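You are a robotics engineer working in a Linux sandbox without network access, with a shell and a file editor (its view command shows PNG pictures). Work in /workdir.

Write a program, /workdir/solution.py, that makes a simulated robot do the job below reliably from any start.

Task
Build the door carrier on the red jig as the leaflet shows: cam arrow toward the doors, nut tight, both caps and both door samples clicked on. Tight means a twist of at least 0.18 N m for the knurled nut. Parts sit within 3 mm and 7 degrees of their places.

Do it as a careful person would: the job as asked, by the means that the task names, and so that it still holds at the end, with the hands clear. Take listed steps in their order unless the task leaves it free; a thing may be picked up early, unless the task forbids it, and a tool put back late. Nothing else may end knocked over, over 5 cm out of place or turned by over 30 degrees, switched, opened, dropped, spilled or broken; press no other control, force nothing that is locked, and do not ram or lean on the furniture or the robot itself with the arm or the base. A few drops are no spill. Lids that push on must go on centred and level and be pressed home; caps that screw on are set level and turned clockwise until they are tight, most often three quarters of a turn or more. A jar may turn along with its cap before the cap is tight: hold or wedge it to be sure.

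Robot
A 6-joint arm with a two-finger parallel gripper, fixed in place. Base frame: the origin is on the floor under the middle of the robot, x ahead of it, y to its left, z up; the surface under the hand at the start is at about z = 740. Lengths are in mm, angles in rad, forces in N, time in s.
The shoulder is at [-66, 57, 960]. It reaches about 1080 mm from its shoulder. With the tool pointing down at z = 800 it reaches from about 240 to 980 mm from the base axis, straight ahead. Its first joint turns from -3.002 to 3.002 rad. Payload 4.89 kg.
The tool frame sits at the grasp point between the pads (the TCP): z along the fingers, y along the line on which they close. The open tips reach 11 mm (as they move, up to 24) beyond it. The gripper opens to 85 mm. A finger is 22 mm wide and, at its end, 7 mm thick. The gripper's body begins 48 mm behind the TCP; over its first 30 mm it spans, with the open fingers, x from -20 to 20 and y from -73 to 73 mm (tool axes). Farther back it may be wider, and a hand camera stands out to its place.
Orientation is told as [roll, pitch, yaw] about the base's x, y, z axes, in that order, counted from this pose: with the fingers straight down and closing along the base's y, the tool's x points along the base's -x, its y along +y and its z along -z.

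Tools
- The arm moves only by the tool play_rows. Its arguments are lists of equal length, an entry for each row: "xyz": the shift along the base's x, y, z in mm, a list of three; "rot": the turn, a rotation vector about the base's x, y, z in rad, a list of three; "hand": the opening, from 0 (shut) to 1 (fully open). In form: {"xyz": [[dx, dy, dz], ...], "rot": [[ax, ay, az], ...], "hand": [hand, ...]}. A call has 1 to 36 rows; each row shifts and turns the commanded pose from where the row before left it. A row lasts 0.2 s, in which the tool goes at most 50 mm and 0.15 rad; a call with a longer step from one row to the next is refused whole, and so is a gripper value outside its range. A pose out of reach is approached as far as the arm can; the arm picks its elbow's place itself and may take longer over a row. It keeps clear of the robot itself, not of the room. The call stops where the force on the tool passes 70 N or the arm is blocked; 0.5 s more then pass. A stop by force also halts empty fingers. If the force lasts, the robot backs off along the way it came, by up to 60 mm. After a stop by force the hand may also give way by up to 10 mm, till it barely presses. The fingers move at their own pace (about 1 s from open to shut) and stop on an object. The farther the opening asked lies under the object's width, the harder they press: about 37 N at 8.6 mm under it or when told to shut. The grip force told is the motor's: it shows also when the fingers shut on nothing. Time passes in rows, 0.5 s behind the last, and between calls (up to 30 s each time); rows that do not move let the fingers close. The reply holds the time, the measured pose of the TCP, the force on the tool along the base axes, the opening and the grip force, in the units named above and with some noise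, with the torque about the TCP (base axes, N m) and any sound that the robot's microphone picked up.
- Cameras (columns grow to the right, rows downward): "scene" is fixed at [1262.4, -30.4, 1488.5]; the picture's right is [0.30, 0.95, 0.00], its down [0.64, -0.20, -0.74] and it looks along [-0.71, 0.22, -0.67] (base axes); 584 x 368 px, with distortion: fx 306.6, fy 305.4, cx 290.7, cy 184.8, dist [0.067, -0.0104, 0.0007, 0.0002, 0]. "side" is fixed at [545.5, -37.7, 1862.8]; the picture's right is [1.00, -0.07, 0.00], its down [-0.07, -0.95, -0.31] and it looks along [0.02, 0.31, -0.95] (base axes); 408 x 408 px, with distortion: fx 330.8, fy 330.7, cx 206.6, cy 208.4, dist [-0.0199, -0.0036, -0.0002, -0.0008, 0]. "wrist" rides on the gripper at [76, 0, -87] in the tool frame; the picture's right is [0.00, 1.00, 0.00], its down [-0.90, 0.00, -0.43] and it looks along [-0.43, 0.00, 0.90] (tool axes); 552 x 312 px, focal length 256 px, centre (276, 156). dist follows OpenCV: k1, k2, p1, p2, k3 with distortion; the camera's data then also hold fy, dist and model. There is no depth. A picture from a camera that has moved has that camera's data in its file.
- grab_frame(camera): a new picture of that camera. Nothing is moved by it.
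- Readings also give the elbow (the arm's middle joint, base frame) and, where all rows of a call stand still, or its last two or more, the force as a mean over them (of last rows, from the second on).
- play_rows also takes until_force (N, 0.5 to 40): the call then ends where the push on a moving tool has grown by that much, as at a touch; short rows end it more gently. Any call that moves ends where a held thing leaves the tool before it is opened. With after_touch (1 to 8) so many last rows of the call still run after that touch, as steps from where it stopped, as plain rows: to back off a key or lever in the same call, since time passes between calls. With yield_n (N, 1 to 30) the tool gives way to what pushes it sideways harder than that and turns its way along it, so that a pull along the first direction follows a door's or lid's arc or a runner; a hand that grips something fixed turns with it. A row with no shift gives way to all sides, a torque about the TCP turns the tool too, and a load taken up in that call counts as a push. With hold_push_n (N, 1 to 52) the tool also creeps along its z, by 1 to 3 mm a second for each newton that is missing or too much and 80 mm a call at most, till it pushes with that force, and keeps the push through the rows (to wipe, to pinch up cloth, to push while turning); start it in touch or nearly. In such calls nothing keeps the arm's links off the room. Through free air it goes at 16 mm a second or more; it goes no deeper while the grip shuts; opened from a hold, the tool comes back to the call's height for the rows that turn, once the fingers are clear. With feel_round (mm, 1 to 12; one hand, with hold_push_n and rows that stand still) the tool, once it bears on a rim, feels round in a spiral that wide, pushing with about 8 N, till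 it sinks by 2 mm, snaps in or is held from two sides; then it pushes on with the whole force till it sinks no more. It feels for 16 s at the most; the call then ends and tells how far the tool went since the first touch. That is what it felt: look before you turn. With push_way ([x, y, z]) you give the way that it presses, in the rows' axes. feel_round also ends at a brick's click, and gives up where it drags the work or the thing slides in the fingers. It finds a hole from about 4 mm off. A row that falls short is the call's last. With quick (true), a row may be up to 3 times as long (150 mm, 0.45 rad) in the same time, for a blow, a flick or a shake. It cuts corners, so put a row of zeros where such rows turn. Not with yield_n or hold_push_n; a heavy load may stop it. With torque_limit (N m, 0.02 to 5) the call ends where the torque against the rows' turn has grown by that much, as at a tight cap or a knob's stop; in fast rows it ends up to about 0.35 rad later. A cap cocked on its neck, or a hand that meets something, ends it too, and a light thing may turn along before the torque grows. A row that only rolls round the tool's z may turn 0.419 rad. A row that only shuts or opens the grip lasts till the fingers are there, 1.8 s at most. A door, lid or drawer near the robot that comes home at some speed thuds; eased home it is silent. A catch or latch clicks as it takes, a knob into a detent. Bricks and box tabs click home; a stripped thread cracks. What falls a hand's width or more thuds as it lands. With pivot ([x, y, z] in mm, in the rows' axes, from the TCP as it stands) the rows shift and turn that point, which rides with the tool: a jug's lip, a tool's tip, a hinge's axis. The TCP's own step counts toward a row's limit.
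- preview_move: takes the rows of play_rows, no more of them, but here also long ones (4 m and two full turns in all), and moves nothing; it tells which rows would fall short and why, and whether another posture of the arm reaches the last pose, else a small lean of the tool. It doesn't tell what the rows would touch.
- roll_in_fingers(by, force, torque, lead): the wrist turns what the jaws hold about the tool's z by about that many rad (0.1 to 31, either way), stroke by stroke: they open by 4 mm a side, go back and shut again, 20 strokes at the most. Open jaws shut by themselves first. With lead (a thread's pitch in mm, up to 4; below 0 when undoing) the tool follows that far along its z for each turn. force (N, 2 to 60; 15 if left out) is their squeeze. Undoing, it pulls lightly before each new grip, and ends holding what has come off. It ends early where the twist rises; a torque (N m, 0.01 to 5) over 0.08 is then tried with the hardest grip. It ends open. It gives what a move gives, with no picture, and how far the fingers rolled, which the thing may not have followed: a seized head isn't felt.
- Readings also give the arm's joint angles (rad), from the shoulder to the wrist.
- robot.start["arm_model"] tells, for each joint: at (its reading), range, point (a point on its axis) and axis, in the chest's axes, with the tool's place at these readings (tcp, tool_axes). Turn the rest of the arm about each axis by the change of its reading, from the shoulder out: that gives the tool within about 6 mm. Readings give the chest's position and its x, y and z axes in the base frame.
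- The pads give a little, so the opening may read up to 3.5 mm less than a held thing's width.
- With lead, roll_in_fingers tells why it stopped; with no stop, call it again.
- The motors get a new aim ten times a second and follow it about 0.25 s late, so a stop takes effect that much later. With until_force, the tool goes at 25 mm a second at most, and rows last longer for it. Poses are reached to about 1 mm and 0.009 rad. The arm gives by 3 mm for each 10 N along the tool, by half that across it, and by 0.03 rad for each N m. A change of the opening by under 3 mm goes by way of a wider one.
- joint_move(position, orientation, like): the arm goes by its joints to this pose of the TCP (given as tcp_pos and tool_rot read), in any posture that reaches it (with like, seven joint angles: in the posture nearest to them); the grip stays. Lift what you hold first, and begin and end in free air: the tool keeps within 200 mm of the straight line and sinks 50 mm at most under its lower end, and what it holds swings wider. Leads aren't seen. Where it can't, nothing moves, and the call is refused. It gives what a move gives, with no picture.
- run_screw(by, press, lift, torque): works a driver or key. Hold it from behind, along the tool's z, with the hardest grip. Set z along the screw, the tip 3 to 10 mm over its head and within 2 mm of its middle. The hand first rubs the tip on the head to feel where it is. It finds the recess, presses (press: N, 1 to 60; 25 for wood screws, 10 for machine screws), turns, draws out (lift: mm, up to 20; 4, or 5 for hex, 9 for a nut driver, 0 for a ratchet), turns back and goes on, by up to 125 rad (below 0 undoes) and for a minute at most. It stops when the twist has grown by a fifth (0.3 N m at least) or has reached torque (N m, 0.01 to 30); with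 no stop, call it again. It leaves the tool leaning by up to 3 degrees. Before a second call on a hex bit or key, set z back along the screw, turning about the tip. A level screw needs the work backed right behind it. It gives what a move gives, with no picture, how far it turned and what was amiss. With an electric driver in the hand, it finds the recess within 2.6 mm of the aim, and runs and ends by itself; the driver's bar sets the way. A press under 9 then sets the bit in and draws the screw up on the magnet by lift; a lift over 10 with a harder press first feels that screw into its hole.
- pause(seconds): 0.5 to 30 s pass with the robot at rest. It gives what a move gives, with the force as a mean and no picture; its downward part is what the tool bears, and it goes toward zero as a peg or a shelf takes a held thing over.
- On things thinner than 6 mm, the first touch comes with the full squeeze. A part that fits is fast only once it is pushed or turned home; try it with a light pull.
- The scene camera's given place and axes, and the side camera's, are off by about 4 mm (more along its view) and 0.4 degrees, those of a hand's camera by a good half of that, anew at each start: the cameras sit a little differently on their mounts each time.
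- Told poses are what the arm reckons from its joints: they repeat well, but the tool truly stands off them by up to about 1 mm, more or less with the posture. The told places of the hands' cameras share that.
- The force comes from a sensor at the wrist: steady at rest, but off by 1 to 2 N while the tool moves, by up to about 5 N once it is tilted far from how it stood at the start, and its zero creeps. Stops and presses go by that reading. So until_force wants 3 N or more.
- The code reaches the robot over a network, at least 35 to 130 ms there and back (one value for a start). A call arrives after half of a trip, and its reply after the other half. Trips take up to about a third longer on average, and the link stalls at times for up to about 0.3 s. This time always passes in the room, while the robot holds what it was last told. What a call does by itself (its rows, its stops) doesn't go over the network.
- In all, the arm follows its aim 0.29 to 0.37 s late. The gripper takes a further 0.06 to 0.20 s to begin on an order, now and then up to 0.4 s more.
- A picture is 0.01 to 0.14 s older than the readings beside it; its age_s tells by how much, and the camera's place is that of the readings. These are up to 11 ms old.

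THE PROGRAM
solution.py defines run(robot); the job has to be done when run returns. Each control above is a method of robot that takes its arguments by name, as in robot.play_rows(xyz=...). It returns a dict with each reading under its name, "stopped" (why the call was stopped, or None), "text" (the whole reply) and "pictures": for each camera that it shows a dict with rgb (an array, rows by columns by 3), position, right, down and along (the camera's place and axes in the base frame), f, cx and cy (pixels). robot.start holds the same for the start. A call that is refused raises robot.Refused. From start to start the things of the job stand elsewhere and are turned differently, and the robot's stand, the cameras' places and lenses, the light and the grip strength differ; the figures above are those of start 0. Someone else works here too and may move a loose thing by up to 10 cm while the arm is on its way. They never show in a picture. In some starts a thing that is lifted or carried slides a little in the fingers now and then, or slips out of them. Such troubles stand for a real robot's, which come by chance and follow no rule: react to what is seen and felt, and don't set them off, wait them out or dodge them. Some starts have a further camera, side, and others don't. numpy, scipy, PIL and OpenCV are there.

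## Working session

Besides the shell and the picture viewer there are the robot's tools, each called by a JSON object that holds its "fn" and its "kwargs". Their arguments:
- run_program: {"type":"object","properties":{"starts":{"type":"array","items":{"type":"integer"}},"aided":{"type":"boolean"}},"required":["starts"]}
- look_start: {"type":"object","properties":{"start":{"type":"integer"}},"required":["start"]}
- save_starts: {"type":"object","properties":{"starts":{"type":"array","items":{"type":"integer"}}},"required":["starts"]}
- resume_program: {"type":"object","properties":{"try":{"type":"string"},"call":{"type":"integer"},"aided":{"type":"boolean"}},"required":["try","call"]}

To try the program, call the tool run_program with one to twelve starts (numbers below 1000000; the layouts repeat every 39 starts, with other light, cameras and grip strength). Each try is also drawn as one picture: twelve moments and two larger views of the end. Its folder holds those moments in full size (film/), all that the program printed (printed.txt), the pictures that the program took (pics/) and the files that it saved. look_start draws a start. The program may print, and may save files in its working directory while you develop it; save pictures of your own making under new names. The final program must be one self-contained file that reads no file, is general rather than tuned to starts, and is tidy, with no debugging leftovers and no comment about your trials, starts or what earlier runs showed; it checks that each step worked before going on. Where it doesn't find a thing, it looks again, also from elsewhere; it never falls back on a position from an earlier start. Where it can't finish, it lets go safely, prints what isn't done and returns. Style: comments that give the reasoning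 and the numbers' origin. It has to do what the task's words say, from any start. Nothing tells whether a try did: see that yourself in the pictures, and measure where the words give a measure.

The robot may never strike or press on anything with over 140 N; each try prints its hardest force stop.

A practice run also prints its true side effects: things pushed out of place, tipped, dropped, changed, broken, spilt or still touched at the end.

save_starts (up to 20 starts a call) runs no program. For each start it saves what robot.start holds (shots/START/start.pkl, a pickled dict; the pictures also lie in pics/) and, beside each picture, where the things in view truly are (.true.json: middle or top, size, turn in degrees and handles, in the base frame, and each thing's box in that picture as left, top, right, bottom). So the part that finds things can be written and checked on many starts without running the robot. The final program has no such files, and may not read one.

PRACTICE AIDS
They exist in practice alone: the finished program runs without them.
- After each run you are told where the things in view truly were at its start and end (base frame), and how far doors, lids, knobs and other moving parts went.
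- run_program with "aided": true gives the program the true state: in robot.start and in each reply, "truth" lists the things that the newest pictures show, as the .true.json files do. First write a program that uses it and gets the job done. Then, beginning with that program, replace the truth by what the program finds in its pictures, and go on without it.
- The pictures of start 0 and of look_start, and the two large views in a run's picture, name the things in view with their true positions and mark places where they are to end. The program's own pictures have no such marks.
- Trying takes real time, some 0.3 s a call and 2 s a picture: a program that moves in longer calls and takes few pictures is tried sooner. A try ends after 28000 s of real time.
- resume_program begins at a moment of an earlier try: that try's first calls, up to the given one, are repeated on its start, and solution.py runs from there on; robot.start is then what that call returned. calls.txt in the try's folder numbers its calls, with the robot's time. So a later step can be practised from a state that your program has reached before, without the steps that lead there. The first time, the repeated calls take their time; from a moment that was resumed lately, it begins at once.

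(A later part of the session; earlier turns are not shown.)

```bash
cd /workdir; cat src/a_geometry.py src/b_shapes.py
```

```text
import collections
import functools
import itertools

import cv2
import numpy as np
from scipy import ndimage
from scipy.spatial import ConvexHull
from scipy.spatial.transform import Rotation

cv2.setNumThreads(1)


# ======================================================================================
# Poses (4 x 4 matrices, mm) and shapes
# ======================================================================================

X, Y, Z = np.eye(3)
rad = np.radians


def unit(v):
    return v / np.maximum(np.linalg.norm(v, axis=-1, keepdims=True), 1e-9)


def pose(at=(0, 0, 0), turn=(0, 0, 0)):
    """A pose from a position and a rotation vector or matrix."""
    T = np.eye(4)
    turn = np.asarray(turn, float)
    T[:3, :3] = turn if turn.ndim == 2 else cv2.Rodrigues(turn)[0]
    T[:3, 3] = at
    return T


def flat(x, y, z, yaw=0.0):
    return pose((x, y, z), Z * yaw)


def inv(T):
    return pose(-T[:3, :3].T @ T[:3, 3], T[:3, :3].T)


def apply(T, points):
    return np.asarray(points, float) @ T[:3, :3].T + T[:3, 3]


def shifted(T, by):
    return pose(T[:3, 3] + by, T[:3, :3])


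def rotvec(R):
    return Rotation.from_matrix(R[:3, :3]).as_rotvec()


def yaw_of(T):
    return np.arctan2(T[1, 0], T[0, 0])


def tilt_of(T):
    return np.arccos(np.clip(T[2, 2], -1, 1))


def wrap(angle):
    return (angle + np.pi) % (2 * np.pi) - np.pi


def turn_between(a, b):
    """The shortest rotation (as a vector) that takes direction a to direction b."""
    axis = np.cross(a, b)
    if np.linalg.norm(axis) < 1e-6:
        axis = np.cross(a, X if abs(a[0]) < 0.9 else Y)
    return unit(axis) * np.arccos(np.clip(np.dot(a, b), -1, 1))


def disc(radius):
    """A round kernel for widening or narrowing masks and maps."""
    k = np.arange(-int(radius), int(radius) + 1)
    return (np.hypot(k, k[:, None]) <= radius + 0.3).astype(np.uint8)


def ring(outline, z):
    return np.c_[outline, np.full(len(outline), float(z))]


def circle(r, x=0.0, y=0.0, n=24):
    a = np.arange(n) * 2 * np.pi / n
    return np.c_[x + r * np.cos(a), y + r * np.sin(a)]


def rect(x0, x1, y0, y1):
    return np.array([(x0, y0), (x1, y0), (x1, y1), (x0, y1)], float)


def mirrored(right_half):
    half = np.array(right_half, float)
    return np.r_[half, half[::-1] * (-1, 1)]


def prism(outline, z0, z1):
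    """A convex solid is kept as its two end rings, corner by corner."""
    return np.array([ring(outline, z0), ring(outline, z1)])


def box(x0, x1, y0, y1, z0, z1):
    return prism(rect(x0, x1, y0, y1), z0, z1)


def faces(solid):
    """Outward normals and offsets of a solid's side faces, then of its two ends."""
    low, high = solid
    middle = solid.mean(axis=(0, 1))
    side = np.cross(np.roll(high, -1, 0) - low, high - np.roll(low, -1, 0))
    end = np.cross(low - low.mean(0), np.roll(low, -1, 0) - low.mean(0)).sum(0)
    normals = unit(np.r_[side, [end, end]])
    points = np.r_[low, [low[0], high[0]]]
    normals *= np.sign(((points - middle) * normals).sum(1))[:, None]
    return normals, (normals * points).sum(1)


def hidden(eye, points, normals, offsets):
    """Which points a convex solid hides from the eye (clipping of the lines of sight)."""
    room = offsets - 0.15 - points @ normals.T
    rate = (eye - points) @ normals.T
    t = room / np.where(np.abs(rate) < 1e-9, 1e-9, rate)
    enter = np.where(rate < 0, t, 0).max(1)
    leave = np.where(rate >= 0, t, 1).min(1)
    return enter < leave


class Shape:
    """Convex solids plus flat marks (hole rims, labels), sampled along their edges.

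    Solids in `bulk` hide things and stand in the way, but their edges are not matched.
    A mark is (closed outline, normal of the face it lies on).
    """

    def __init__(self, solids, marks=(), bulk=(), step=2.5):
        self.solids = list(solids) + list(bulk)
        self.faces = [faces(s) for s in self.solids]
        self.corners = np.concatenate([s.reshape(-1, 3) for s in self.solids])
        self.middle = (self.corners.min(0) + self.corners.max(0)) / 2
        self.radius = np.linalg.norm(self.corners - self.middle, axis=1).max()
        rows = [np.zeros((0, 12))]
        for k, (low, high) in enumerate(solids):
            normals, n, edges = self.faces[k][0], len(low), []
            for i in range(n):
                j = (i + 1) % n
                edges += [(low[i], low[j], normals[i], normals[n]),
                          (high[i], high[j], normals[i], normals[n + 1]),
                          (low[j], high[j], normals[i], normals[j])]
            samples = self._sample(edges, step)
            for other, (normals, offsets) in enumerate(self.faces):
                if other != k:  # a joint between two solids shows no edge
                    samples = samples[(samples[:, :3] @ normals.T - offsets).max(1) > 0.3]
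            rows.append(samples)
        unmarked = sum(map(len, rows))
        for outline, normal in marks:
            edges = [(a, b, normal, normal) for a, b in zip(outline, np.roll(outline, -1, 0))]
            rows.append(self._sample(edges, step / 2))
        self.points, self.along, self.side_a, self.side_b = np.split(np.concatenate(rows), 4, axis=1)
        self.marked = np.arange(len(self.points)) >= unmarked
        # Facets of a round side show an edge only where they form the outline.
        self.smooth = ((self.side_a * self.side_b).sum(1) > 0.9) & ~self.marked

    def skin(self):
        """Points on the surface, close enough that no finger fits between them."""
        step = 4.0 if self.radius < 60 else 6.0 if self.radius < 240 else 14.0
        return np.concatenate([self._skin(s, step) for s in self.solids])

    def centre(self):
        """The centre of mass, taking all solids to be equally dense."""
        pieces = []
        for solid in self.solids:
            corners = solid.reshape(-1, 3)
            pieces += [np.r_[face, [corners.mean(0)]] for face in corners[ConvexHull(corners).simplices]]
        return np.average(np.mean(pieces, 1), 0, np.abs(np.linalg.det(np.diff(pieces, axis=1))))

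    def lowest(self, T):
        return apply(T, self.corners)[:, 2].min()

    def lying(self, R, x, y, level):
        """The pose, turned by R, that touches the level and has its centre over (x, y)."""
        T = pose(turn=R[:3, :3]) @ pose(-self.centre)
        return shifted(T, (x, y, level - self.lowest(T)))

    @staticmethod
    def _sample(edges, step):
        rows = []
        for a, b, side_a, side_b in edges:
            n = max(1, round(np.linalg.norm(b - a) / step))
            points = a + np.outer((np.arange(n) + 0.5) / n, b - a)
            rows.append(np.c_[points, np.tile(np.r_[unit(b - a), side_a, side_b], (n, 1))])
        return np.concatenate(rows)

    @staticmethod
    def _skin(solid, step):
        low, high = solid
        lines = []
        for t in np.linspace(0, 1, int(np.linalg.norm(high - low, axis=1).max() / step) + 2):
            loop = low + t * (high - low)
            middle = loop.mean(0)
            inward = int(np.linalg.norm(loop - middle, axis=1).max() / step) + 1 if t in (0, 1) else 1
            for k in range(inward):
                a = loop + (middle - loop) * k / inward
                for p, q in zip(a, np.roll(a, -1, 0)):
                    lines.append(np.linspace(p, q, int(np.linalg.norm(q - p) / step) + 1, endpoint=False))
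        points = np.concatenate(lines)
        return points[np.unique(np.round(points * 1.5 / step), axis=0, return_index=True)[1]]

    def hides(self, T, eye, points):
        """Which points (base frame) this shape, standing at T, hides from the eye."""
        back = inv(T)
        eye, points = apply(back, eye), apply(back, points)
        sight = unit(points - eye)
        near = np.flatnonzero(np.linalg.norm(np.cross(self.middle - eye, sight), axis=1) < self.radius)
        out = np.zeros(len(points), bool)
        for normals, offsets in self.faces if len(near) else ():
            out[near] |= hidden(eye, points[near], normals, offsets)
        return out

    def visible(self, T, eye):
        """Indices of the edge samples that can show from the eye."""
        sight = unit(apply(inv(T), eye) - self.points)
        a, b = (sight * self.side_a).sum(1), (sight * self.side_b).sum(1)
        index = np.flatnonzero(np.where(self.smooth, a * b < 0, np.maximum(a, b) > 0.05))
        return index[~self.hides(T, eye, apply(T, self.points[index]))]

    def depth_inside(self, points):
        """How deep points (own frame) lie inside the shape; below zero they are outside."""
        return np.max([(offsets - points @ normals.T).min(1) for normals, offsets in self.faces], axis=0)


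# ======================================================================================
# The things of the job. Sizes in mm, measured on close pictures from several sides.
# Each shape's origin lies on its underside, under the hole or pin that locates it.
# ======================================================================================

def rod(r, x, y, z0, z1):
    return prism(circle(r, x, y, 16), z0, z1)


def pin(x, y, z0, z1):
    """An 8 mm pin whose last 4 mm taper."""
    return [rod(4, x, y, z0, z1 - 4), np.array([ring(circle(4, x, y, 16), z1 - 4), ring(circle(2.6, x, y, 16), z1)])]


def swept(profile, y0, y1):
    """A profile given in x and z, drawn out along y."""
    x, z = np.array(profile, float).T
    return np.array([np.c_[x, np.full(len(x), y), z] for y in (y0, y1)])


def rounded_box(x0, x1, y0, y1, z0, z1, r=2.5):
    """Rounded long edges count only where they form the outline, hence the fine facets."""
    a = rad([0, 22.5, 45, 67.5, 90])
    section = np.concatenate([np.c_[y + r * np.cos(a + k * np.pi / 2), z + r * np.sin(a + k * np.pi / 2)]
                              for k, (y, z) in enumerate([(y1 - r, z1 - r), (y0 + r, z1 - r),
                                                          (y0 + r, z0 + r), (y1 - r, z0 + r)])])
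    return np.array([np.c_[np.full(len(section), x), section] for x in (x0, x1)])


def on_top(outline, z):
    return ring(outline, z), Z


def arm_seat(side):
    """An arm's place on the jig: on pins 40 and 70 mm from the stud, 45 degrees off the middle."""
    return flat(0, 0, 100, rad(-90 + 45 * side)) @ flat(40, 0, 0)


JIG_LABEL = box(-25.5, 25.5, -150.1, -131, 10.8, 10.9)


def jig_shape():
    """Origin: on the table under the stud; the doors come at -y, the dampers at +y."""
    solids = [prism(mirrored([(129.8, -165), (169.7, -110), (60.5, 64)]), 0, 10.9),
              prism(mirrored([(44.8, -75.2), (74.7, -45.3), (74.7, 61.4)]), 92.6, 99.9),
              box(-6.8, 6.8, -6.8, 6.8, 99.9, 122.1), rod(4.75, 0, 0, 122.1, 138.5),
              box(-61.8, 61.8, 33.6, 55.8, 99.9, 108.4)]
    marks = [(JIG_LABEL[1], Z)]
    for side in (-1, 1):
        marks.append(on_top(rect(7.4 * side, 58.7 * side, 37.2, 52.1), 108.4))
        on_arm = pin(0, 0, -0.1, 17.1) + pin(30, 0, -0.1, 17.1) + [
            box(120.6, 138.2, -24.6, 24.6, -89.1, -22.5),
            box(120.6, 138.2, 18.6, 24.6, -22.5, -16), box(120.6, 138.2, -24.6, -18.6, -22.5, -16)]
        solids += [apply(arm_seat(side), s) for s in on_arm]
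    return Shape(solids, marks, bulk=[rod(22, 0, 0, 10.9, 92.6)], step=4)


def board_shape(side):
    """side is +1 for the right board and -1 for the left, its mirror image."""
    fittings = [box(-97, -61, 11, 59, 12, 44), box(-97, -61, -129, -78, 12, 22), rod(3, -6.5, -30.5, 12, 18)]
    fittings += [box(x, x + 7, y, y + 16, 12, 33) for x in (53.5, 79) for y in (41, 133)]
    return Shape([box(-115, 115, -165, 165, 0, 12)], bulk=[s * (side, 1, 1) for s in fittings], step=6)


def holder_shape(side):
    """The socket opens toward +x; the side block of the right holder lies at -y."""
    mouth = np.array([(61.2, -11.1, 3.5), (61.2, 11.1, 3.5), (61.2, 11.1, 19.6), (61.2, -11.1, 19.6)])
    return Shape([rounded_box(-20.2, 61.2, -15.9, 15.9, 0, 27),
                  rounded_box(4, 59, -28.9, -15.9, 2.5, 23.2) * (1, side, 1)],
                 [on_top(circle(3.8), 27), on_top(circle(7, 45), 27), on_top(rect(14, 19.9, -8.4, 8.4), 27),
                  on_top(rect(23, 28.9, -8.4, 8.4), 27), (mouth, X)])


def door_shape():
    """The panel's back lies at y = 0; the tongue points along +y, its middle at z = 86.5."""
    taper = np.array([[(-w, y, 86.5 - h), (w, y, 86.5 - h), (w, y, 86.5 + h), (-w, y, 86.5 + h)]
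                      for w, y, h in ((10.25, 43.7, 7.5), (6.05, 50.1, 3.5))])
    plate = swept([(31.5, 95.3), (-31.5, 95.3), (-31.5, 70), (-24, 62), (24, 62), (31.5, 70)], 0, 4.6)
    knob = swept(circle(10, 0, 49, 12), -35.5, -17.8)
    return Shape([box(-59.9, 59.9, -17.8, 0, 0, 99.8), plate, box(-12.5, 12.5, 4.6, 24.5, 75.5, 97.8),
                  box(-10.25, 10.25, 24.5, 43.7, 79, 94), taper], bulk=[knob], step=3)


def cam_shape():
    """A disc drawn out to a nose along +x, which carries the arrow."""
    a = rad(np.linspace(53.5, 306.5, 27))
    outline = np.r_[28 * np.c_[np.cos(a), np.sin(a)], [(41.2, -1.6), (41.2, 1.6)]]
    return Shape([prism(outline, 0, 12)], [on_top(rect(-7.3, 7.3, -7.3, 7.3), 12),
                                           on_top([(21.7, -7.5), (38, 0), (21.7, 7.5)], 12)])


def washer_shape(r, height, hole):
    return Shape([prism(circle(r, n=32), 0, height)],
                 [on_top(circle(hole), height), (ring(circle(hole), 0), -Z)])


LEAFLET_SLOPE = pose((0, 0, 9), X * rad(60))  # an A3 sheet that leans back by 30 degrees
SHAPES = {
    "jig": jig_shape(),
    "left board": board_shape(-1),
    "right board": board_shape(1),
    "leaflet": Shape([apply(LEAFLET_SLOPE, box(-210, 210, 0, 297, -2, 0))],
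                     bulk=[np.array([[(x, 2, 0), (x, 200, 0), (x, 125, 215)] for x in (-200, 200)], float)], step=8),
    "arm": Shape([box(-20.5, 48.2, -18, 18, 0, 12.5),
                  swept([(48.2, 0), (110.4, -22), (110.4, -9.5), (48.2, 12.5)], -18, 18),
                  box(110.4, 203.4, -18, 18, -22, -9.5), box(200.3, 203.4, -18, 18, -9.5, 11.8),
                  *pin(182, 0, -9.5, 36.4)],
                 [on_top(circle(4.4), 12.5), on_top(circle(4.4, 30), 12.5)], step=3),
    "left holder": holder_shape(-1),
    "right holder": holder_shape(1),
    "door": door_shape(),
    "damper": Shape([box(-25, 25, -6.9, 6.9, 0, 17.8),
                     np.array([np.c_[np.full(16, x), circle(1.9, 0, 4.8, 16)] for x in (25, 38)])], step=2),
    "cam": cam_shape(),
    "nut": washer_shape(16.5, 14.7, 5.4),
    "bush": washer_shape(12.8, 7.7, 4.5),
    "cap": Shape([prism(circle(9.9, n=32), 0, 12.8),
                  np.array([ring(circle(9.9, n=32), 12.8), ring(circle(9.1, n=32), 13.8)])],
                 [(ring(circle(4.3), 0), -Z)]),
}
PARTS = {"arm": 2, "door": 2, "left holder": 1, "right holder": 1, "cam": 1, "nut": 1, "damper": 2, "bush": 2, "cap": 2}
BOARDS = ("left board", "right board")
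SIDES = {1: "right", -1: "left"}
ROUND = ("nut", "bush", "cap")  # any turn about their own z is as good as another
TWO_FACED = ("nut", "bush")  # and these are the same upside down
COLOUR_OF = {**dict.fromkeys(SHAPES, "grey"), "jig": "red", "left board": "wood", "right board": "wood",
             "leaflet": "white", "damper": "blue", "bush": "brass", "cam": "dark", "cap": "dark"}


@functools.lru_cache(None)
def rests(kind):
    """The turns (upright first) in which a part lies still: tipping it by 13 degrees lifts it."""
    shape, ups = SHAPES[kind], [Z]
    if shape.radius > 150:
        return [np.eye(4)]
    for up in -ConvexHull(shape.corners).equations[:, :3]:
        tipped = apply(pose(turn=turn_between(Z, up)), unit(ring(circle(np.tan(rad(13))), 1)))
        heights = ((shape.centre - shape.corners) @ np.r_[[up], tipped].T).max(0)
        like = [np.cos(np.arccos(u[2]) - np.arccos(np.clip(up[2], -1, 1))) if kind in ROUND else u @ up for u in ups]
        if heights[0] < heights[1:].min() + 0.06 and max(like) < np.cos(rad(15)) and (up[2] > -0.9 or kind not in TWO_FACED):
            ups.append(unit(up))
    return [pose(turn=turn_between(up, Z)) for up in ups]


# The hand. Its camera sits in the tool frame as the robot's description gives it.
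HAND_CAMERA = pose((75.6, 0, -87), np.array([(0, 1, 0), (-0.9027, 0, -0.4303), (-0.4303, 0, 0.9027)]).T)
FULL_OPENING = 85.0


def tip_reach(opening):
    """How far the tips stand beyond the TCP: they ride on links of 57 mm (11 open, 24 shut)."""
    return np.sqrt(57.05 ** 2 - (opening / 2 - 5.2) ** 2) - 32.6


@functools.lru_cache(None)
def finger_shape(opening):
    """What the fingers hide in the hand camera's picture, with a millimetre to spare."""
    h, tip = opening / 2, tip_reach(opening)
    one = [box(-12, 12, h - 1, h + 8, tip - 38, tip + 1), box(-10, 10, h + 7, h + 15, tip - 38, tip - 4),
           box(-16, 16, h - 1, h + 20, tip - 58, tip - 36), box(-15, 15, h + 15, h + 36, tip - 56, tip - 37),
           np.array([ring(rect(-15, 15, h + 15, h + 36), tip - 45), ring(rect(-15, 15, 45, 75), -70)])]
    return Shape([], bulk=one + [s * (1, -1, 1) for s in one])


def hand_boxes(opening, shut=None):
    """Boxes (low and high corners, y >= 0 half) round the hand while it shuts down to `shut`."""
    shut = opening if shut is None else shut
    h, inner, high, low = opening / 2, shut / 2, tip_reach(opening), tip_reach(shut)
    return np.array([
        [(-11, inner, high - 8), (11, h + 7.5, low)],  # tips
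        [(-11, inner, high - 38), (11, h + 14, low - 6)],  # fingers
        [(-16, inner, high - 58), (16, h + 32, low - 36)],  # knuckles
        [(-19, -9, -50), (19, min(h + 44, 74), low - 52)],  # links
        [(-30, -9, -90), (30, 46, -50)], [(-19, -9, -90), (19, 74, -48)],  # body
        [(-43, -9, -290), (43, 45, -85)],  # flange and wrist
        [(40, -9, -130), (108, 20, -72)], [(-60, -9, -128), (-30, 25, -76)],  # camera, cable box
    ], float)


@functools.lru_cache(None)
def hand_skin(opening, shut):
    """Points on those boxes, 12 mm apart and up to the flange."""
    points = []
    for low, high in hand_boxes(opening, shut):
        low = np.maximum(low, (-200, 0, -200))
        grid = np.meshgrid(*[np.linspace(a, b, int((b - a) / 12) + 2) for a, b in zip(low, high)])
        grid = np.stack(grid, -1).reshape(-1, 3)
        points.append(grid[((grid == low) | (grid == high)).any(1)])
    points = np.concatenate(points)
    return np.r_[points, points * (1, -1, 1)]
```

```bash
cd /workdir; cat src/c_vision.py
```

```text
# ======================================================================================
# Pictures, and fitting a shape's edges to them
# ======================================================================================

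# Colours as (log red/green, log blue/green), counted from the table's own blue, which takes
# out the light's and the camera's cast. Shadows leave these alone. Black and white are "grey".
COLOURS = {"table": [(0, 0)], "wood": [(0.33, -0.45)], "red": [(0.58, -0.16), (0.9, -0.2)],
           "blue": [(-0.16, 0.23)], "brass": [(0.38, -0.85)], "grey": [(0.18, -0.16)],
           "robot": [(-0.17, 0.03)]}


def chroma(rgb):
    logs = np.log(cv2.GaussianBlur(rgb.astype(np.float32), (0, 0), 0.7) + 8)
    return logs[..., ::2] - logs[..., 1:2]


class Camera:
    """What all pictures of one camera share: the correction of its told pose, and its cast."""

    def __init__(self):
        self.mount = np.eye(4)
        self.cast = np.array([-0.13, 0.07])  # the table in neutral light

    def learn_cast(self, seen):
        """Take the table's colour from chroma samples, of which most are the table's."""
        self.cast = np.median(seen, axis=0)
        for _ in range(4):
            off = np.linalg.norm(seen - self.cast, axis=1)
            self.cast = np.median(seen[off < off.min() + 0.07], axis=0)


class View:
    """One picture with the pose of its camera (x right, y down, z along the view)."""

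    def __init__(self, picture, camera=None, opening=None):
        self.f, self.centre = picture["f"], np.array([picture["cx"], picture["cy"]])
        rgb = np.ascontiguousarray(picture["rgb"])
        if "dist" in picture:
            lens = np.array([[self.f, 0, picture["cx"]], [0, picture["fy"], picture["cy"]], [0, 0, 1]])
            ideal = np.array([[self.f, 0, picture["cx"]], [0, self.f, picture["cy"]], [0, 0, 1]])
            rgb = cv2.undistort(rgb, lens, np.array(picture["dist"], float), None, ideal)
        self.rgb, self.camera = rgb, camera or Camera()
        axes = Rotation.from_matrix(np.array([picture[k] for k in ("right", "down", "along")]).T)
        self.told = pose(picture["position"], axes.as_matrix())
        self.screens = []  # (shape, pose) of what stands before everything else
        if opening is not None:
            self.screens.append((finger_shape(round(opening)), self.told @ inv(HAND_CAMERA)))

    def levels(self):
        return self.rgb.astype(np.float32)

    def tones(self):
        """For each of the COLOURS, and for "white" and "dark", how well each pixel matches it (0 to 1)."""
        seen = chroma(self.rgb) - self.camera.cast.astype(np.float32)
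        far = np.array([np.min([np.hypot(seen[..., 0] - a, seen[..., 1] - b) for a, b in spots], axis=0)
                        for spots in COLOURS.values()])
        share = np.exp((far.min(0) - far) / 0.025)
        tones = dict(zip(COLOURS, (share / share.sum(0)).astype(np.float16)))
        light = self.rgb.mean(2)
        tones["white"] = tones["grey"] * (light > 1.25 * np.average(light, weights=tones["table"] + 1e-4))
        tones["dark"] = tones["grey"] - tones["white"]
        return tones

    @property
    def T(self):
        return self.told @ self.camera.mount

    @property
    def eye(self):
        return self.T[:3, 3]

    def project(self, points):
        q = apply(inv(self.T), points)
        return self.centre + self.f * q[..., :2] / np.maximum(q[..., 2:], 1.0)

    def rays(self, pixels):
        p = (np.asarray(pixels, float) - self.centre) / self.f
        return np.concatenate([p, np.ones_like(p[..., :1])], -1) @ self.T[:3, :3].T

    def on_level(self, pixels, z):
        rays = self.rays(pixels)
        return self.eye + rays * (z - self.eye[2]) / np.minimum(rays[..., 2:], -1e-3)

    def inside(self, pixels, margin=2.0):
        size = np.array(self.rgb.shape[1::-1])
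        return ((pixels > margin) & (pixels < size - 1 - margin)).all(-1)

    def sees(self, points, others=()):
        """Which points lie in the picture, behind neither the hand nor the other things."""
        seen = self.inside(self.project(points))
        for shape, T in [*self.screens, *others]:
            if seen.any():
                seen[seen] = ~shape.hides(T, self.eye, points[seen])
        return seen

    def colours(self, pixels):
        p = np.asarray(pixels, np.float32)
        grid = p.reshape(-1, p.shape[-2] if p.ndim > 2 else 1, 2)
        out = cv2.remap(self.levels, grid, None, cv2.INTER_LINEAR, borderMode=cv2.BORDER_REPLICATE)
        return out.reshape(*p.shape[:-1], 3)

    def tone_at(self, colour, points):
        x, y = np.rint(self.project(points)).astype(int).T
        rows, columns = self.rgb.shape[:2]
        return self.tones[colour][y.clip(0, rows - 1), x.clip(0, columns - 1)].astype(float)

    def mask(self, solids, T):
        """The pixels that these solids of a thing at T cover."""
        corners = [apply(T, solid.reshape(-1, 3)) for solid in solids]
        return painted(self.rgb.shape[:2], [self.project(c) for c in corners if ((c - self.eye) @ self.T[:3, 2]).max() > 5])


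def painted(size, point_sets):
    """A mask of the convex hulls of some sets of (column, row) points."""
    out = np.zeros(size, np.uint8)
    for points in point_sets:
        hull = cv2.convexHull(np.clip(points, -2e4, 2e4).astype(np.float32))
        cv2.fillConvexPoly(out, np.round(hull * 8).astype(np.int32), 1, shift=3)
    return out


class Edges:
    """A shape's visible edge samples in one view, with the contrast along their normals."""

    STEP = 0.5  # px between the entries of a profile

    def __init__(self, view, shape, T, others, reach):
        index = shape.visible(T, view.eye)
        self.index = index = index[view.sees(apply(T, shape.points[index]), others)]
        self.count = len(index)
        if not self.count:
            return
        self.points = points = apply(T, shape.points[index])
        self.pixels = view.project(points)
        tangent = unit(view.project(points + 0.2 * shape.along[index] @ T[:3, :3].T) - self.pixels)
        self.normal = tangent[:, ::-1] * (1, -1)
        # pixels along the normal for each mm that a point moves
        q = apply(inv(view.T), points)
        self.gain = (np.c_[self.normal, -(self.normal * q[:, :2]).sum(1) / q[:, 2]]
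                     * view.f / q[:, 2:]) @ view.T[:3, :3].T
        self.offsets = np.arange(-np.ceil(reach), np.ceil(reach) + 0.01, self.STEP)
        s = np.r_[self.offsets[0] - [1, 0.5], self.offsets, self.offsets[-1] + [0.5, 1]]
        line = self.pixels[:, None] + s[:, None] * self.normal[:, None]
        left, mid, right = view.colours([line + k * tangent[:, None] for k in (-1, 0, 1)])
        strip = (left + mid + right) / 3
        across = np.linalg.norm(strip[:, 4:] - strip[:, :-4], axis=2)
        along = np.linalg.norm(ndimage.uniform_filter1d(left - right, 3, axis=1)[:, 2:-2], axis=2)
        self.slope = across
        # Contrast against the local brightness; edges that cross the sample's do not count.
        contrast = np.maximum(across - 0.6 * along, 0) / (strip[:, 2:-2].mean(2) + 25)
        peak = across >= ndimage.maximum_filter1d(across, 5, axis=1)
        peak[:, [0, -1]] = False
        self.strength = peak * contrast ** 2 / (contrast ** 2 + 0.12 ** 2)

    def jacobian(self, origin, axes):
        """Pixels per mm of shift and per rad of turn about `origin`, along the given axes."""
        return np.c_[self.gain @ axes, np.cross(self.points - origin, self.gain) @ axes]

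    def spread(self, width):
        """Profiles in which a peak also counts, for less, up to `width` px beside it."""
        out = self.strength.copy()
        for k in range(1, int(width / self.STEP) + 1):
            fade = 1 - (k * self.STEP / (width + self.STEP)) ** 2
            out[:, k:] = np.maximum(out[:, k:], fade * self.strength[:, :-k])
            out[:, :-k] = np.maximum(out[:, :-k], fade * self.strength[:, k:])
        return out

    def match(self, width):
        """Offset (px) and weight of the best peak near each sample."""
        vote = self.strength / (1 + (self.offsets / width) ** 2) ** 2
        best = np.clip(vote.argmax(1), 1, len(self.offsets) - 2)
        row = np.arange(self.count)
        a, b, c = (self.slope[row, best + k] for k in (-1, 0, 1))
        fine = np.clip(0.5 * (a - c) / np.minimum(a - 2 * b + c, -1e-3), -1, 1)
        return self.offsets[best] + fine * self.STEP, vote[row, best]


class Fit:
    def __init__(self, T, score, count):
        self.T, self.score, self.count = T, score, count


def nudged(T, delta, origin, axes):
    return pose(origin + axes @ delta[:3], axes @ delta[3:]) @ shifted(T, -origin)


def fit(shape, T, views, sigma, others=(), axes=None, pivot=None, search=True):
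    """The pose near T at which the shape's edges lie best on those of the pictures.

    sigma: how far T may be off (three mm, three rad; 0 keeps that freedom fixed), along
    `axes` and about `pivot` (a point of the shape). A coarse vote over many poses comes
    first, so that a neighbouring edge does not catch the fit; least squares follow.
    The score is the share of the visible edges that was found.
    """
    sigma = np.asarray(sigma, float)
    axes = np.eye(3) if axes is None else axes
    pivot = shape.middle if pivot is None else np.asarray(pivot, float)
    dice = np.random.default_rng(0)
    moved = np.zeros(6)

    def edges(reach):
        found = [Edges(v, shape, T, others, reach) for v in views]
        return [e for e in found if e.count]

    doubt = sigma
    while search:
        scale = max(v.f / np.linalg.norm(v.eye - apply(T, pivot)) for v in views)
        reach = 2.5 * scale * np.hypot(doubt[:3].max(), doubt[3:].max() * shape.radius * 0.7)
        if reach < 3:
            break
        found = edges(min(reach, 40) + 2)
        if not found:
            break
        trials = np.r_[np.zeros((1, 6)), dice.normal(size=(1200, 6))]
        votes = np.zeros(len(trials))
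        for e in found:
            some = np.unique(np.linspace(0, e.count - 1, 160).astype(int))
            table = np.pad(e.spread(max(1.0, reach / 6))[some], ((0, 0), (1, 1)))
            shift = e.jacobian(apply(T, pivot), axes)[some] @ (trials * doubt).T
            column = np.clip(np.rint((shift - e.offsets[0]) / e.STEP) + 1, 0, table.shape[1] - 1).astype(int)
            votes += np.take_along_axis(table, column, 1).mean(0) * e.count
        far = (((moved + trials * doubt) / np.maximum(sigma, 1e-9)) ** 2).sum(1)
        best = trials[np.argmax(votes / sum(e.count for e in found) - 0.004 * far)] * doubt
        T, moved, doubt = nudged(T, best, apply(T, pivot), axes), moved + best, doubt / 3
    score = count = 0
    for width in (2.0, 1.5, 1.0, 1.0):
        found = edges(4)
        count = sum(e.count for e in found)
        if count < 8:
            return Fit(T, 0.0, count)
        J = np.concatenate([e.jacobian(apply(T, pivot), axes) for e in found]) * sigma
        offset, weight = np.concatenate([e.match(width) for e in found], axis=1)
        score = np.concatenate([e.match(1.5)[1] for e in found]).mean()
        # Neighbouring samples err alike, so each is trusted to 1 px only.
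        step = np.linalg.solve((J.T * weight) @ J + np.eye(6),
                               J.T @ (weight * offset) - moved / np.maximum(sigma, 1e-9)) * sigma
        T, moved = nudged(T, step, apply(T, pivot), axes), moved + step
    return Fit(T, score, count)


def calibrate(shape, T, views):
    """Correct the hand camera's mount on a shape seen from several sides.

    Returns the shape's pose. Each view may be off by a little on its own, as the arm's
    reckoning differs with its posture.
    """
    # how far off the mount (3 mm, 0.3 degrees), the level shape and the single views may be
    sigma = np.r_[[2.5] * 3, [0.005] * 3, 8, 8, 0.4, 0.001, 0.001, 0.05, [0.3] * (3 * len(views))]
    moved = np.r_[np.zeros(12), *[(fit(shape, T, [v], [4, 4, 3, 0, 0, 0]).T - T)[:3, 3] for v in views]]
    for width in (3, 3, 2.5, 2, 1.5, 1.2, 1, 1):
        normal, pull = np.eye(len(sigma)), -moved / sigma
        for k, view in enumerate(views):
            own = slice(12 + 3 * k, 15 + 3 * k)
            edges = Edges(view, shape, shifted(T, moved[own]), (), 2 * width + 2)
            if edges.count:
                offset, weight = edges.match(width)
                J = np.zeros((edges.count, len(sigma)))
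                J[:, :6] = -edges.jacobian(view.eye, view.T[:3, :3])
                J[:, 6:12], J[:, own] = edges.jacobian(T[:3, 3], np.eye(3)), edges.gain
                J *= sigma
                normal, pull = normal + (J.T * weight) @ J, pull + J.T @ (weight * offset)
        step = np.linalg.solve(normal, pull) * sigma
        views[0].camera.mount = views[0].camera.mount @ pose(step[:3], step[3:6])
        T, moved = nudged(T, step[6:12], T[:3, 3], np.eye(3)), moved + step
    return T
```

```bash
cd /workdir; cat src/d_motion.py
```

```text
# ======================================================================================
# The arm: what it reaches, what stands in its way, and moving it
# ======================================================================================

DOWN = np.diag([-1.0, 1.0, -1.0])  # the tool's axes at roll = pitch = yaw = 0


class Trouble(Exception):
    """A step did not work out; whoever catches this looks again and retries, or gives up."""


class Kinematics:
    """Closed-form joint angles of this six-joint arm, in the elbow-up posture it starts in."""

    def __init__(self, start):
        model = start["arm_model"]
        p, axis = np.array(model["point"]), np.array(model["axis"])
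        self.foot = np.array(start["chest position"]) + p[0]
        self.upper, self.fore = (np.linalg.norm(np.cross(b - a, axis[1])) for a, b in ((p[1], p[3]), (p[3], p[4])))
        self.offset = (p[5] - p[0]) @ axis[1]
        self.link = (p[5] - p[6]) @ axis[5]
        self.hand = (np.array(model["tcp"]) - p[5]) @ axis[6]

    def solve(self, T):
        """(reach to spare in mm, turn of the first joint, of the last, points along the wrist)."""
        wrist = T[:3, 3] - self.hand * T[:3, 2] - self.foot
        r = np.hypot(*wrist[:2])
        first = np.arctan2(wrist[1], wrist[0]) - np.arcsin(min(1.0, self.offset / r))
        out, side = np.array([np.cos(first), np.sin(first), 0]), np.array([-np.sin(first), np.cos(first), 0])
        link = unit(np.cross(T[:3, 2], side))
        bend = wrist - self.link * link
        span = np.hypot(bend @ out, bend[2])
        last = np.arctan2(T[:3, 0] @ np.cross(link, T[:3, 2]), -T[:3, 0] @ link)
        # Stay off a stretched or folded elbow, the wrist's singular pose and the last joint's end.
        spare = min(self.upper + self.fore - 6 - span, bend @ out - 200,
                    300 * (0.9 - abs(T[:3, 2] @ side)), 300 * (2.97 - abs(last)))
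        end = bend - self.offset * side
        lift = np.arctan2(bend[2], bend @ out) + np.arccos(min(1.0, span / (self.upper + self.fore)))
        elbow = self.upper * (np.cos(lift) * out + np.sin(lift) * Z)
        return spare, first, last, self.foot + np.array([wrist, bend, *np.linspace(end, elbow, 5)[:4]])

    def reaches(self, T, spare=0.0):
        return self.solve(T)[0] >= spare

    def lean_and_spin(self, T):
        """The tool's lean from straight down, and its yaw counted as the joints wind it up."""
        lean = turn_between(-Z, T[:3, 2])
        spin = yaw_of(pose(turn=-lean)[:3, :3] @ T[:3, :3] @ DOWN)
        _, first, last, _ = self.solve(T)
        return np.r_[lean, first - last + wrap(spin - first + last)]

    def between(self, A, B, step=45.0, turn=0.14):
        """Poses along the straight way from A to B that do not wind the last joint past its end."""
        a, b = self.lean_and_spin(A), self.lean_and_spin(B)
        n = int(max(np.linalg.norm(B[:3, 3] - A[:3, 3]) / step,
                    (np.linalg.norm(b[:3] - a[:3]) + abs(b[3] - a[3])) / turn)) + 1
        poses = []
        for t in np.arange(1, n + 1) / n:
            c = a + t * (b - a)
            poses.append(pose(A[:3, 3] + t * (B[:3, 3] - A[:3, 3]),
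                              (pose(turn=c[:3]) @ flat(0, 0, 0, c[3]))[:3, :3] @ DOWN))
        return poses


class Thing:
    def __init__(self, kind, T):
        self.kind, self.shape, self.T = kind, SHAPES[kind], T
        self.built = False  # whether it sits in its place on the jig
        self.level = True  # whether it rests on a level face, rather than leaning on something
        self.doubtful = False  # whether it may have moved since it was measured
        self.shunned = []  # tool poses from which gripping it failed

    @property
    def middle(self):
        return apply(self.T, self.shape.middle)


class World:
    """The things that have been found, as obstacles and as screens before the camera."""

    CELL, CORNER, CELLS = 5.0, np.array([-1150.0, -1300.0]), (520, 520)  # a map round the whole reach

    def __init__(self, kinematics):
        self.kinematics = kinematics
        self.table = 740.0
        self.things = []
        self.reserved = []  # things as they will stand later; nothing is laid down there
        self.top = np.full(self.CELLS, 1e3, np.float32)  # mm inside the table's outline
        self.room = np.full(self.CELLS, 1e3, np.float32)  # mm from where a wall may stand

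    def cells(self, points):
        index = np.clip(np.rint((points[..., :2] - self.CORNER) / self.CELL).astype(int), 0, self.CELLS[0] - 1)
        return index[..., 0], index[..., 1]

    def set_outline(self, points):
        """Walls may stand right at the table's edges, except on the robot's side."""
        def inside(points):
            hull = cv2.convexHull(np.transpose(self.cells(points)[::-1]).astype(np.int32))
            filled = cv2.fillConvexPoly(np.zeros(self.CELLS, np.uint8), hull, 1)
            return self.CELL * (cv2.distanceTransform(filled, cv2.DIST_L2, 5)
                                - cv2.distanceTransform(1 - filled, cv2.DIST_L2, 5))
        self.top = inside(points)
        self.room = inside(np.r_[points[:, :2], circle(380, *self.kinematics.foot[:2])]) + 25

    def heights(self, margins, but=(), also=()):
        """For each margin, a map of the highest point within that distance."""
        top = np.full(self.CELLS, self.table, np.float32)
        for thing in [*self.things, *also]:
            if thing not in but:
                points = apply(thing.T, thing.shape.skin)
                np.maximum.at(top, self.cells(points), points[:, 2])
        return [cv2.dilate(top, disc(margin / self.CELL)) for margin in margins]

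    def all(self, *kinds):
        return [t for t in self.things if t.kind in kinds]

    def loose(self, *kinds):
        return [t for t in self.all(*(kinds or PARTS)) if not t.built]

    def riders(self, carrier):
        """What moves along with the jig or a board."""
        normals, offsets = carrier.shape.faces[0]
        return [t for t in self.all(*PARTS) if (carrier.kind == "jig" if t.built else
                8 < t.shape.lowest(t.T) - self.table < 40
                and (normals[:-2] @ apply(inv(carrier.T), t.middle) < offsets[:-2]).all())]

    def move(self, carrier, T):
        for rider in self.riders(carrier):
            rider.T = T @ inv(carrier.T) @ rider.T
        carrier.T = T

    def screens(self, *but):
        return [(t.shape, t.T) for t in self.things if t not in but]

    def clearance(self, T, boxes, but=(), enough=40.0):
        """The least gap (mm, `enough` at most) between the hand at T, its arm and all else."""
        half = (boxes[:, 1] - boxes[:, 0]) / 2
        centre = boxes.mean(1)
        lowest = (T[2, 3] + centre[:, 0] * T[2, 0] + centre[:, 2] * T[2, 2] - np.abs(centre[:, 1] * T[2, 1])
                  - half @ np.abs(T[2, :3])).min()
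        gap = min(enough, lowest - self.table)
        joints = self.kinematics.solve(T)[3]
        axis = T[:3, 3] - np.outer([0, 80, 160, 240], T[:3, 2])
        rim = apply(T, [(108, 0, -100), (-60, 0, -100), (0, 74, -50), (0, -74, -50), (0, 0, 20)])
        tips = np.array([(x, sign * y, boxes[0, 1, 2]) for x in (-11, 11) for y in boxes[0, :, 1] for sign in (-1, 1)])
        gap = min(gap, joints[:, 2].min() - 62 - self.table,
                  self.room[self.cells(rim)].min(), self.room[self.cells(joints[:2])].min() - 62)
        for thing in self.things:
            if thing in but or np.linalg.norm(np.r_[axis, joints] - thing.middle, axis=1).min() > thing.shape.radius + 190:
                continue
            points = apply(thing.T, thing.shape.skin)
            points = points[points[:, 2] > lowest - gap]
            if not len(points):
                continue
            if points[:, 2].max() > joints[:, 2].min() - 62 - gap:  # the wrist's bodies are 62 mm round
                gap = min(gap, np.linalg.norm(points[:, None] - joints, axis=2).min() - 62)
            if np.linalg.norm(T[:3, 3] - thing.middle) < thing.shape.radius + 60:  # corners slip between skin points
                gap = min(gap, -thing.shape.depth_inside(apply(inv(thing.T) @ T, tips)).max())
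            local = apply(inv(T), points)
            local[:, 1] = np.abs(local[:, 1])
            local = local[((local > boxes[:, 0].min(0) - enough) & (local < boxes[:, 1].max(0) + enough)).all(1)]
            if len(local):
                out = np.abs(local[:, None] - centre) - half
                gap = min(gap, (np.linalg.norm(np.maximum(out, 0), axis=2) + np.minimum(out.max(2), 0)).min())
        return gap


class Hand:
    """Sends the rows, keeps track of the commanded pose and knows what the fingers hold."""

    def __init__(self, robot, world):
        self.robot, self.world, self.kinematics = robot, world, world.kinematics
        self.camera = Camera()
        self.held = self.grip = self.width = None  # the thing in the fingers, its pose in the tool frame, its width
        self.heard = ""  # the sounds since this was last emptied
        self._read(robot.start)
        self.aim, self.asked = self.T, min(self.opening, FULL_OPENING)

    def _read(self, reply):
        self.reply = reply
        self.T = pose(reply["tcp_pos"], Rotation.from_euler("xyz", reply["tool_rot"]).as_matrix() @ DOWN)
        self.opening, self.force = reply["opening"], np.array(reply["contact_force"])
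        self.heard += str(reply.get("heard") or "")
        if self.held:
            self.held.T = self.T @ self.grip

    def call(self, control, **arguments):
        """One control of the robot after which the commanded pose is known only as measured."""
        try:
            self._read(getattr(self.robot, control)(**arguments))
        except self.robot.Refused as refusal:
            raise Trouble(f"{control} was refused: {refusal}")
        self.aim = self.T
        if self.held and ("left the tool" in (self.reply["stopped"] or "") or self.opening < self.width - 6):
            dropped, self.held = self.held, None
            self.world.things.remove(dropped)
            raise Trouble(f"the {dropped.kind} slipped out of the fingers")
        return self.reply

    def play(self, poses, opening=None, **manner):
        """Go through the poses, a row each. Returns why the robot stopped early, if it did."""
        if opening is not None:
            self.asked = float(np.clip(opening, 0, FULL_OPENING))
        for k in range(0, len(poses), 36):
            chain = [self.aim, *poses[k:k + 36]]
            self.call("play_rows", xyz=[(b[:3, 3] - a[:3, 3]).tolist() for a, b in zip(chain, chain[1:])],
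                      rot=[rotvec(b[:3, :3] @ a[:3, :3].T).tolist() for a, b in zip(chain, chain[1:])],
                      hand=[self.asked / FULL_OPENING] * (len(chain) - 1), **manner)
            if self.reply["stopped"]:
                return self.reply["stopped"]
            if not set(manner) - {"until_force"} and np.linalg.norm(self.T[:3, 3] - chain[-1][:3, 3]) < 15:
                self.aim = chain[-1]
        return None

    def line(self, T, step=45.0, opening=None, **manner):
        return self.play(self.kinematics.between(self.aim, T, step), opening, **manner)

    def settle(self, goal):
        """Bring the measured pose as near to a close goal as the robot can.

        Its aim moves in whole steps of 1 mm and 0.009 rad, so whole steps are asked for.
        """
        for _ in range(3):
            shift = np.round(goal[:3, 3] - self.T[:3, 3])
            turn = np.round(rotvec(goal[:3, :3] @ self.T[:3, :3].T) / 0.009) * 0.009
            if np.abs(goal[:3, 3] - self.T[:3, 3]).max() < 0.62 and np.abs(rotvec(goal @ inv(self.T))).max() < 0.0055:
                break
            if self.line(nudged(self.aim, np.r_[shift, turn], self.aim[:3, 3], np.eye(3)), 25):
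                raise Trouble(f"the hand was stopped: {self.reply['stopped']}")

    def touch(self, shift, force=6.0):
        """Move straight until the push has grown by `force`. Returns whether it did."""
        return bool(self.line(shifted(self.aim, shift), max(2.0, np.linalg.norm(shift) / 30), until_force=force))

    def set_opening(self, opening):
        self.play([self.aim], opening)

    def rise(self, height):
        """Go straight up to that height over the table, or as near to it as the arm reaches."""
        for z in np.arange(self.world.table + height, self.aim[2, 3], -20):
            above = shifted(self.aim, Z * (z - self.aim[2, 3]))
            if self.kinematics.reaches(above):
                return self.line(above, 30)

    def boxes(self, opening=None):
        """The hand's boxes, and those round the solids of what it holds."""
        boxes = list(hand_boxes(self.opening if opening is None else max(opening, self.opening),
                                self.opening if opening is None else min(opening, self.opening)))
        for solid in self.held.shape.solids if self.held else ():
            p = apply(self.grip, solid.reshape(-1, 3))
            boxes.append([(p[:, 0].min(), -9, p[:, 2].min()), (p[:, 0].max(), np.abs(p[:, 1]).max(), p[:, 2].max())])
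        return np.array(boxes)

    def gap(self, T, opening=None, enough=40.0):
        return self.world.clearance(T, self.boxes(opening), [self.held], enough)

    def outside(self, opening):
        """Points on the hand and on what it holds (tool frame), about 12 mm apart."""
        points = [hand_skin(round(max(opening, self.opening)), round(min(opening, self.opening)))]
        if self.held:
            skin = self.held.shape.skin
            points.append(apply(self.grip, skin[np.unique(np.round(skin / 8), axis=0, return_index=True)[1]]))
        return np.concatenate(points)

    def route(self, goal, opening):
        """Poses along the best of some bowed ways to the goal, each no higher than it must be.

        A way keeps 22 mm clear, and 8 mm near its ends; it leaves and reaches them upright.
        Height costs most with a load, since a thing that falls from low down stays near.
        """
        world, kinematics, start = self.world, self.kinematics, self.aim
        tight, wide, wider = world.heights((9, 24, 75), [self.held])
        wide = np.maximum(wide, world.table + 14)  # a small part may lie where none was seen
        outside = self.outside(opening)
        straight = [start] + kinematics.between(start, goal, 14, 0.07)
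        t = np.linspace(0, 1, len(straight))
        across = unit(np.cross(Z, goal[:3, 3] - start[:3, 3] + X * 1e-3))
        length = np.linalg.norm((goal - start)[:2, 3])

        def reached(T):
            inward = unit((kinematics.foot - T[:3, 3]) * (1, 1, 0))
            near = np.linalg.norm((kinematics.foot - T[:3, 3])[:2]) < 500
            for shift in np.arange(0, 130, 10) * (-1 if near else 1):
                if kinematics.reaches(shifted(T, inward * shift), -3):
                    return shifted(T, inward * shift)

        def room(T):
            return world.room[world.cells(apply(T, outside))].min()

        def least(T):
            from_end = min(np.linalg.norm((T - end)[:2, 3]) for end in (start, goal))
            heights, spare = (tight, 6) if from_end < 45 else (wide, 22)
            points, joints = apply(T, outside), kinematics.solve(T)[3]
            lacking = max((heights[world.cells(points)] + spare - points[:, 2]).max(),
                          (wider[world.cells(joints)] + 66 - joints[:, 2]).max())
            return T[2, 3] + lacking + 1e3 * (room(T) < wall)

        best, wall = None, min(0, room(start) - 5, room(goal) - 5)
        for bow in (0, 60, -60, 130, -130, 220, -220):
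            if bow and (abs(bow) > length + 60 and best or best and best[0] < np.hypot(length, 2 * bow) + 60):
                continue
            way = [shifted(T, across * bow * np.sin(np.pi * k)) for T, k in zip(straight, t)]
            for _ in range(2):  # higher up the reach is shorter
                way = [reached(T) for T in way]
                if any(T is None for T in way):
                    break
                at = np.array([T[:3, 3] for T in way])
                along = np.r_[0, np.cumsum(np.maximum(np.linalg.norm(np.diff(at[:, :2], axis=0), axis=1), 4))]
                z = np.array([least(T) for T in way])
                z = np.maximum(z, [T[2, 3] for T in straight]) if not self.held else z
                z[[0, -1]] = np.maximum(z[[0, -1]], (start[2, 3], goal[2, 3]))
                z = (z - 0.8 * np.maximum(np.abs(along[:, None] - along) - 15, 0)).max(1)
                z = np.minimum(np.maximum.accumulate(z), np.maximum.accumulate(z[::-1])[::-1])
                way = [shifted(T, Z * (height - T[2, 3])) for T, height in zip(way, z)]
            else:
                at = np.array([T[:3, 3] for T in (start, *way, goal)])
                high = (at[1:, 2] - world.table) / 100
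                cost = np.linalg.norm(np.diff(at, axis=0), axis=1) @ (1 + high ** 2 if self.held else high ** 0)
                if z.max() < world.table + 520 and (best is None or cost < best[0]):
                    best = cost, way
        if best is None:
            raise Trouble("no free way for the hand")
        return best[1]

    def go(self, goal, opening=None):
        """Travel through free air, slower with a load. The arm lags, so it rests a row at corners.

        Low down it sinks by 13 mm a row at most: a stop comes 0.3 s late, and at 3.3 N for
        each mm that leaves the 70 N of the robot's own stop under 140 N.
        """
        way = self.route(goal, self.asked if opening is None else opening)
        step = 30 if self.held else 48
        poses = []
        for leg in ([way[0]], way, [goal]):
            last = poses[-1] if poses else self.aim
            if max(np.abs(T - last).max() for T in leg) < 1e-3:
                continue
            fine = [T for a, b in zip([last, *leg], leg) for T in self.kinematics.between(a, b, 6, 0.035)]
            for T, following in zip(fine, fine[1:]):
                if (np.linalg.norm((following - last)[:3, 3]) > step
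                        or last[2, 3] - following[2, 3] > 13 and following[2, 3] < self.world.table + 180
                        or np.linalg.norm(rotvec(following @ inv(last))) > 0.145):
                    poses.append(last := T)
            poses += [fine[-1]] * (1 if leg[-1] is goal else 2)
        if self.play(poses or [goal], opening):
            raise Trouble(f"the hand was stopped on its way: {self.reply['stopped']}")

    def come_down(self, goal, opening=None):
        """Go to a pose low among the things, the last 40 mm by feel: one may have been moved there."""
        above = shifted(goal, 40 * Z)
        self.go(above if self.kinematics.reaches(above) else goal, opening)
        if self.line(goal, 5, until_force=10):
            raise Trouble("the hand met something on its way down")

    def picture(self):
        picture = self.robot.grab_frame(camera="wrist")["pictures"]["wrist"]
        return View(picture, self.camera, self.opening)

    def stance(self, target, heading, tilt, distance):
        """The tool pose whose camera looks at the target, `tilt` from straight down."""
        camera = flat(*target, heading) @ pose(turn=-Y * tilt) @ pose(Z * distance, np.array([Y, X, -Z]).T)
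        return camera @ inv(HAND_CAMERA)

    def look_at(self, target, distance, tilt=rad(20), heading=None, subject=None, unlike=()):
        """A picture from the handiest free pose near the wished one that shows the target, or None.

        With `unlike` (earlier views) the line of sight differs from theirs by 25 degrees or more.
        """
        target = np.asarray(target, float)
        now = self.kinematics.lean_and_spin(self.aim)[3]
        heading = now if heading is None else heading
        probes = target + [(0, 0, 0)]
        if subject is not None:
            top = apply(subject.T, subject.shape.corners)
            probes = top[np.linspace(0, len(top) - 1, 16).astype(int)]
        screens = self.world.screens(subject, self.held)
        options = []
        for turn, t, far in itertools.product(rad(np.arange(-180, 180, 22.5)), rad([0, 12, 25, 38, 50, 62]),
                                              (1.0, 1.2, 1.5, 1.9)):
            options.append((abs(turn) * 0.5 + abs(t - tilt) * 2 + (far - 1) * 2.5, heading + turn, t, far * distance))
        best = None
        for cost, *how in sorted(options):
            if best is not None and cost > best[0]:
                break
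            T = self.stance(target, *how)
            eye = apply(T, HAND_CAMERA[:3, 3])
            if any(unit(eye - target) @ unit(v.eye - target) > np.cos(rad(25)) for v in unlike):
                continue
            if not self.kinematics.reaches(T, 5) or self.gap(T, enough=19) < 18:
                continue
            cost += 6 * np.any([shape.hides(at, eye, probes) for shape, at in screens] or [[False]], axis=0).mean()
            if best is None or cost < best[0]:
                best = cost, T
        if best is not None:
            self.go(best[1])
            return self.picture()
```

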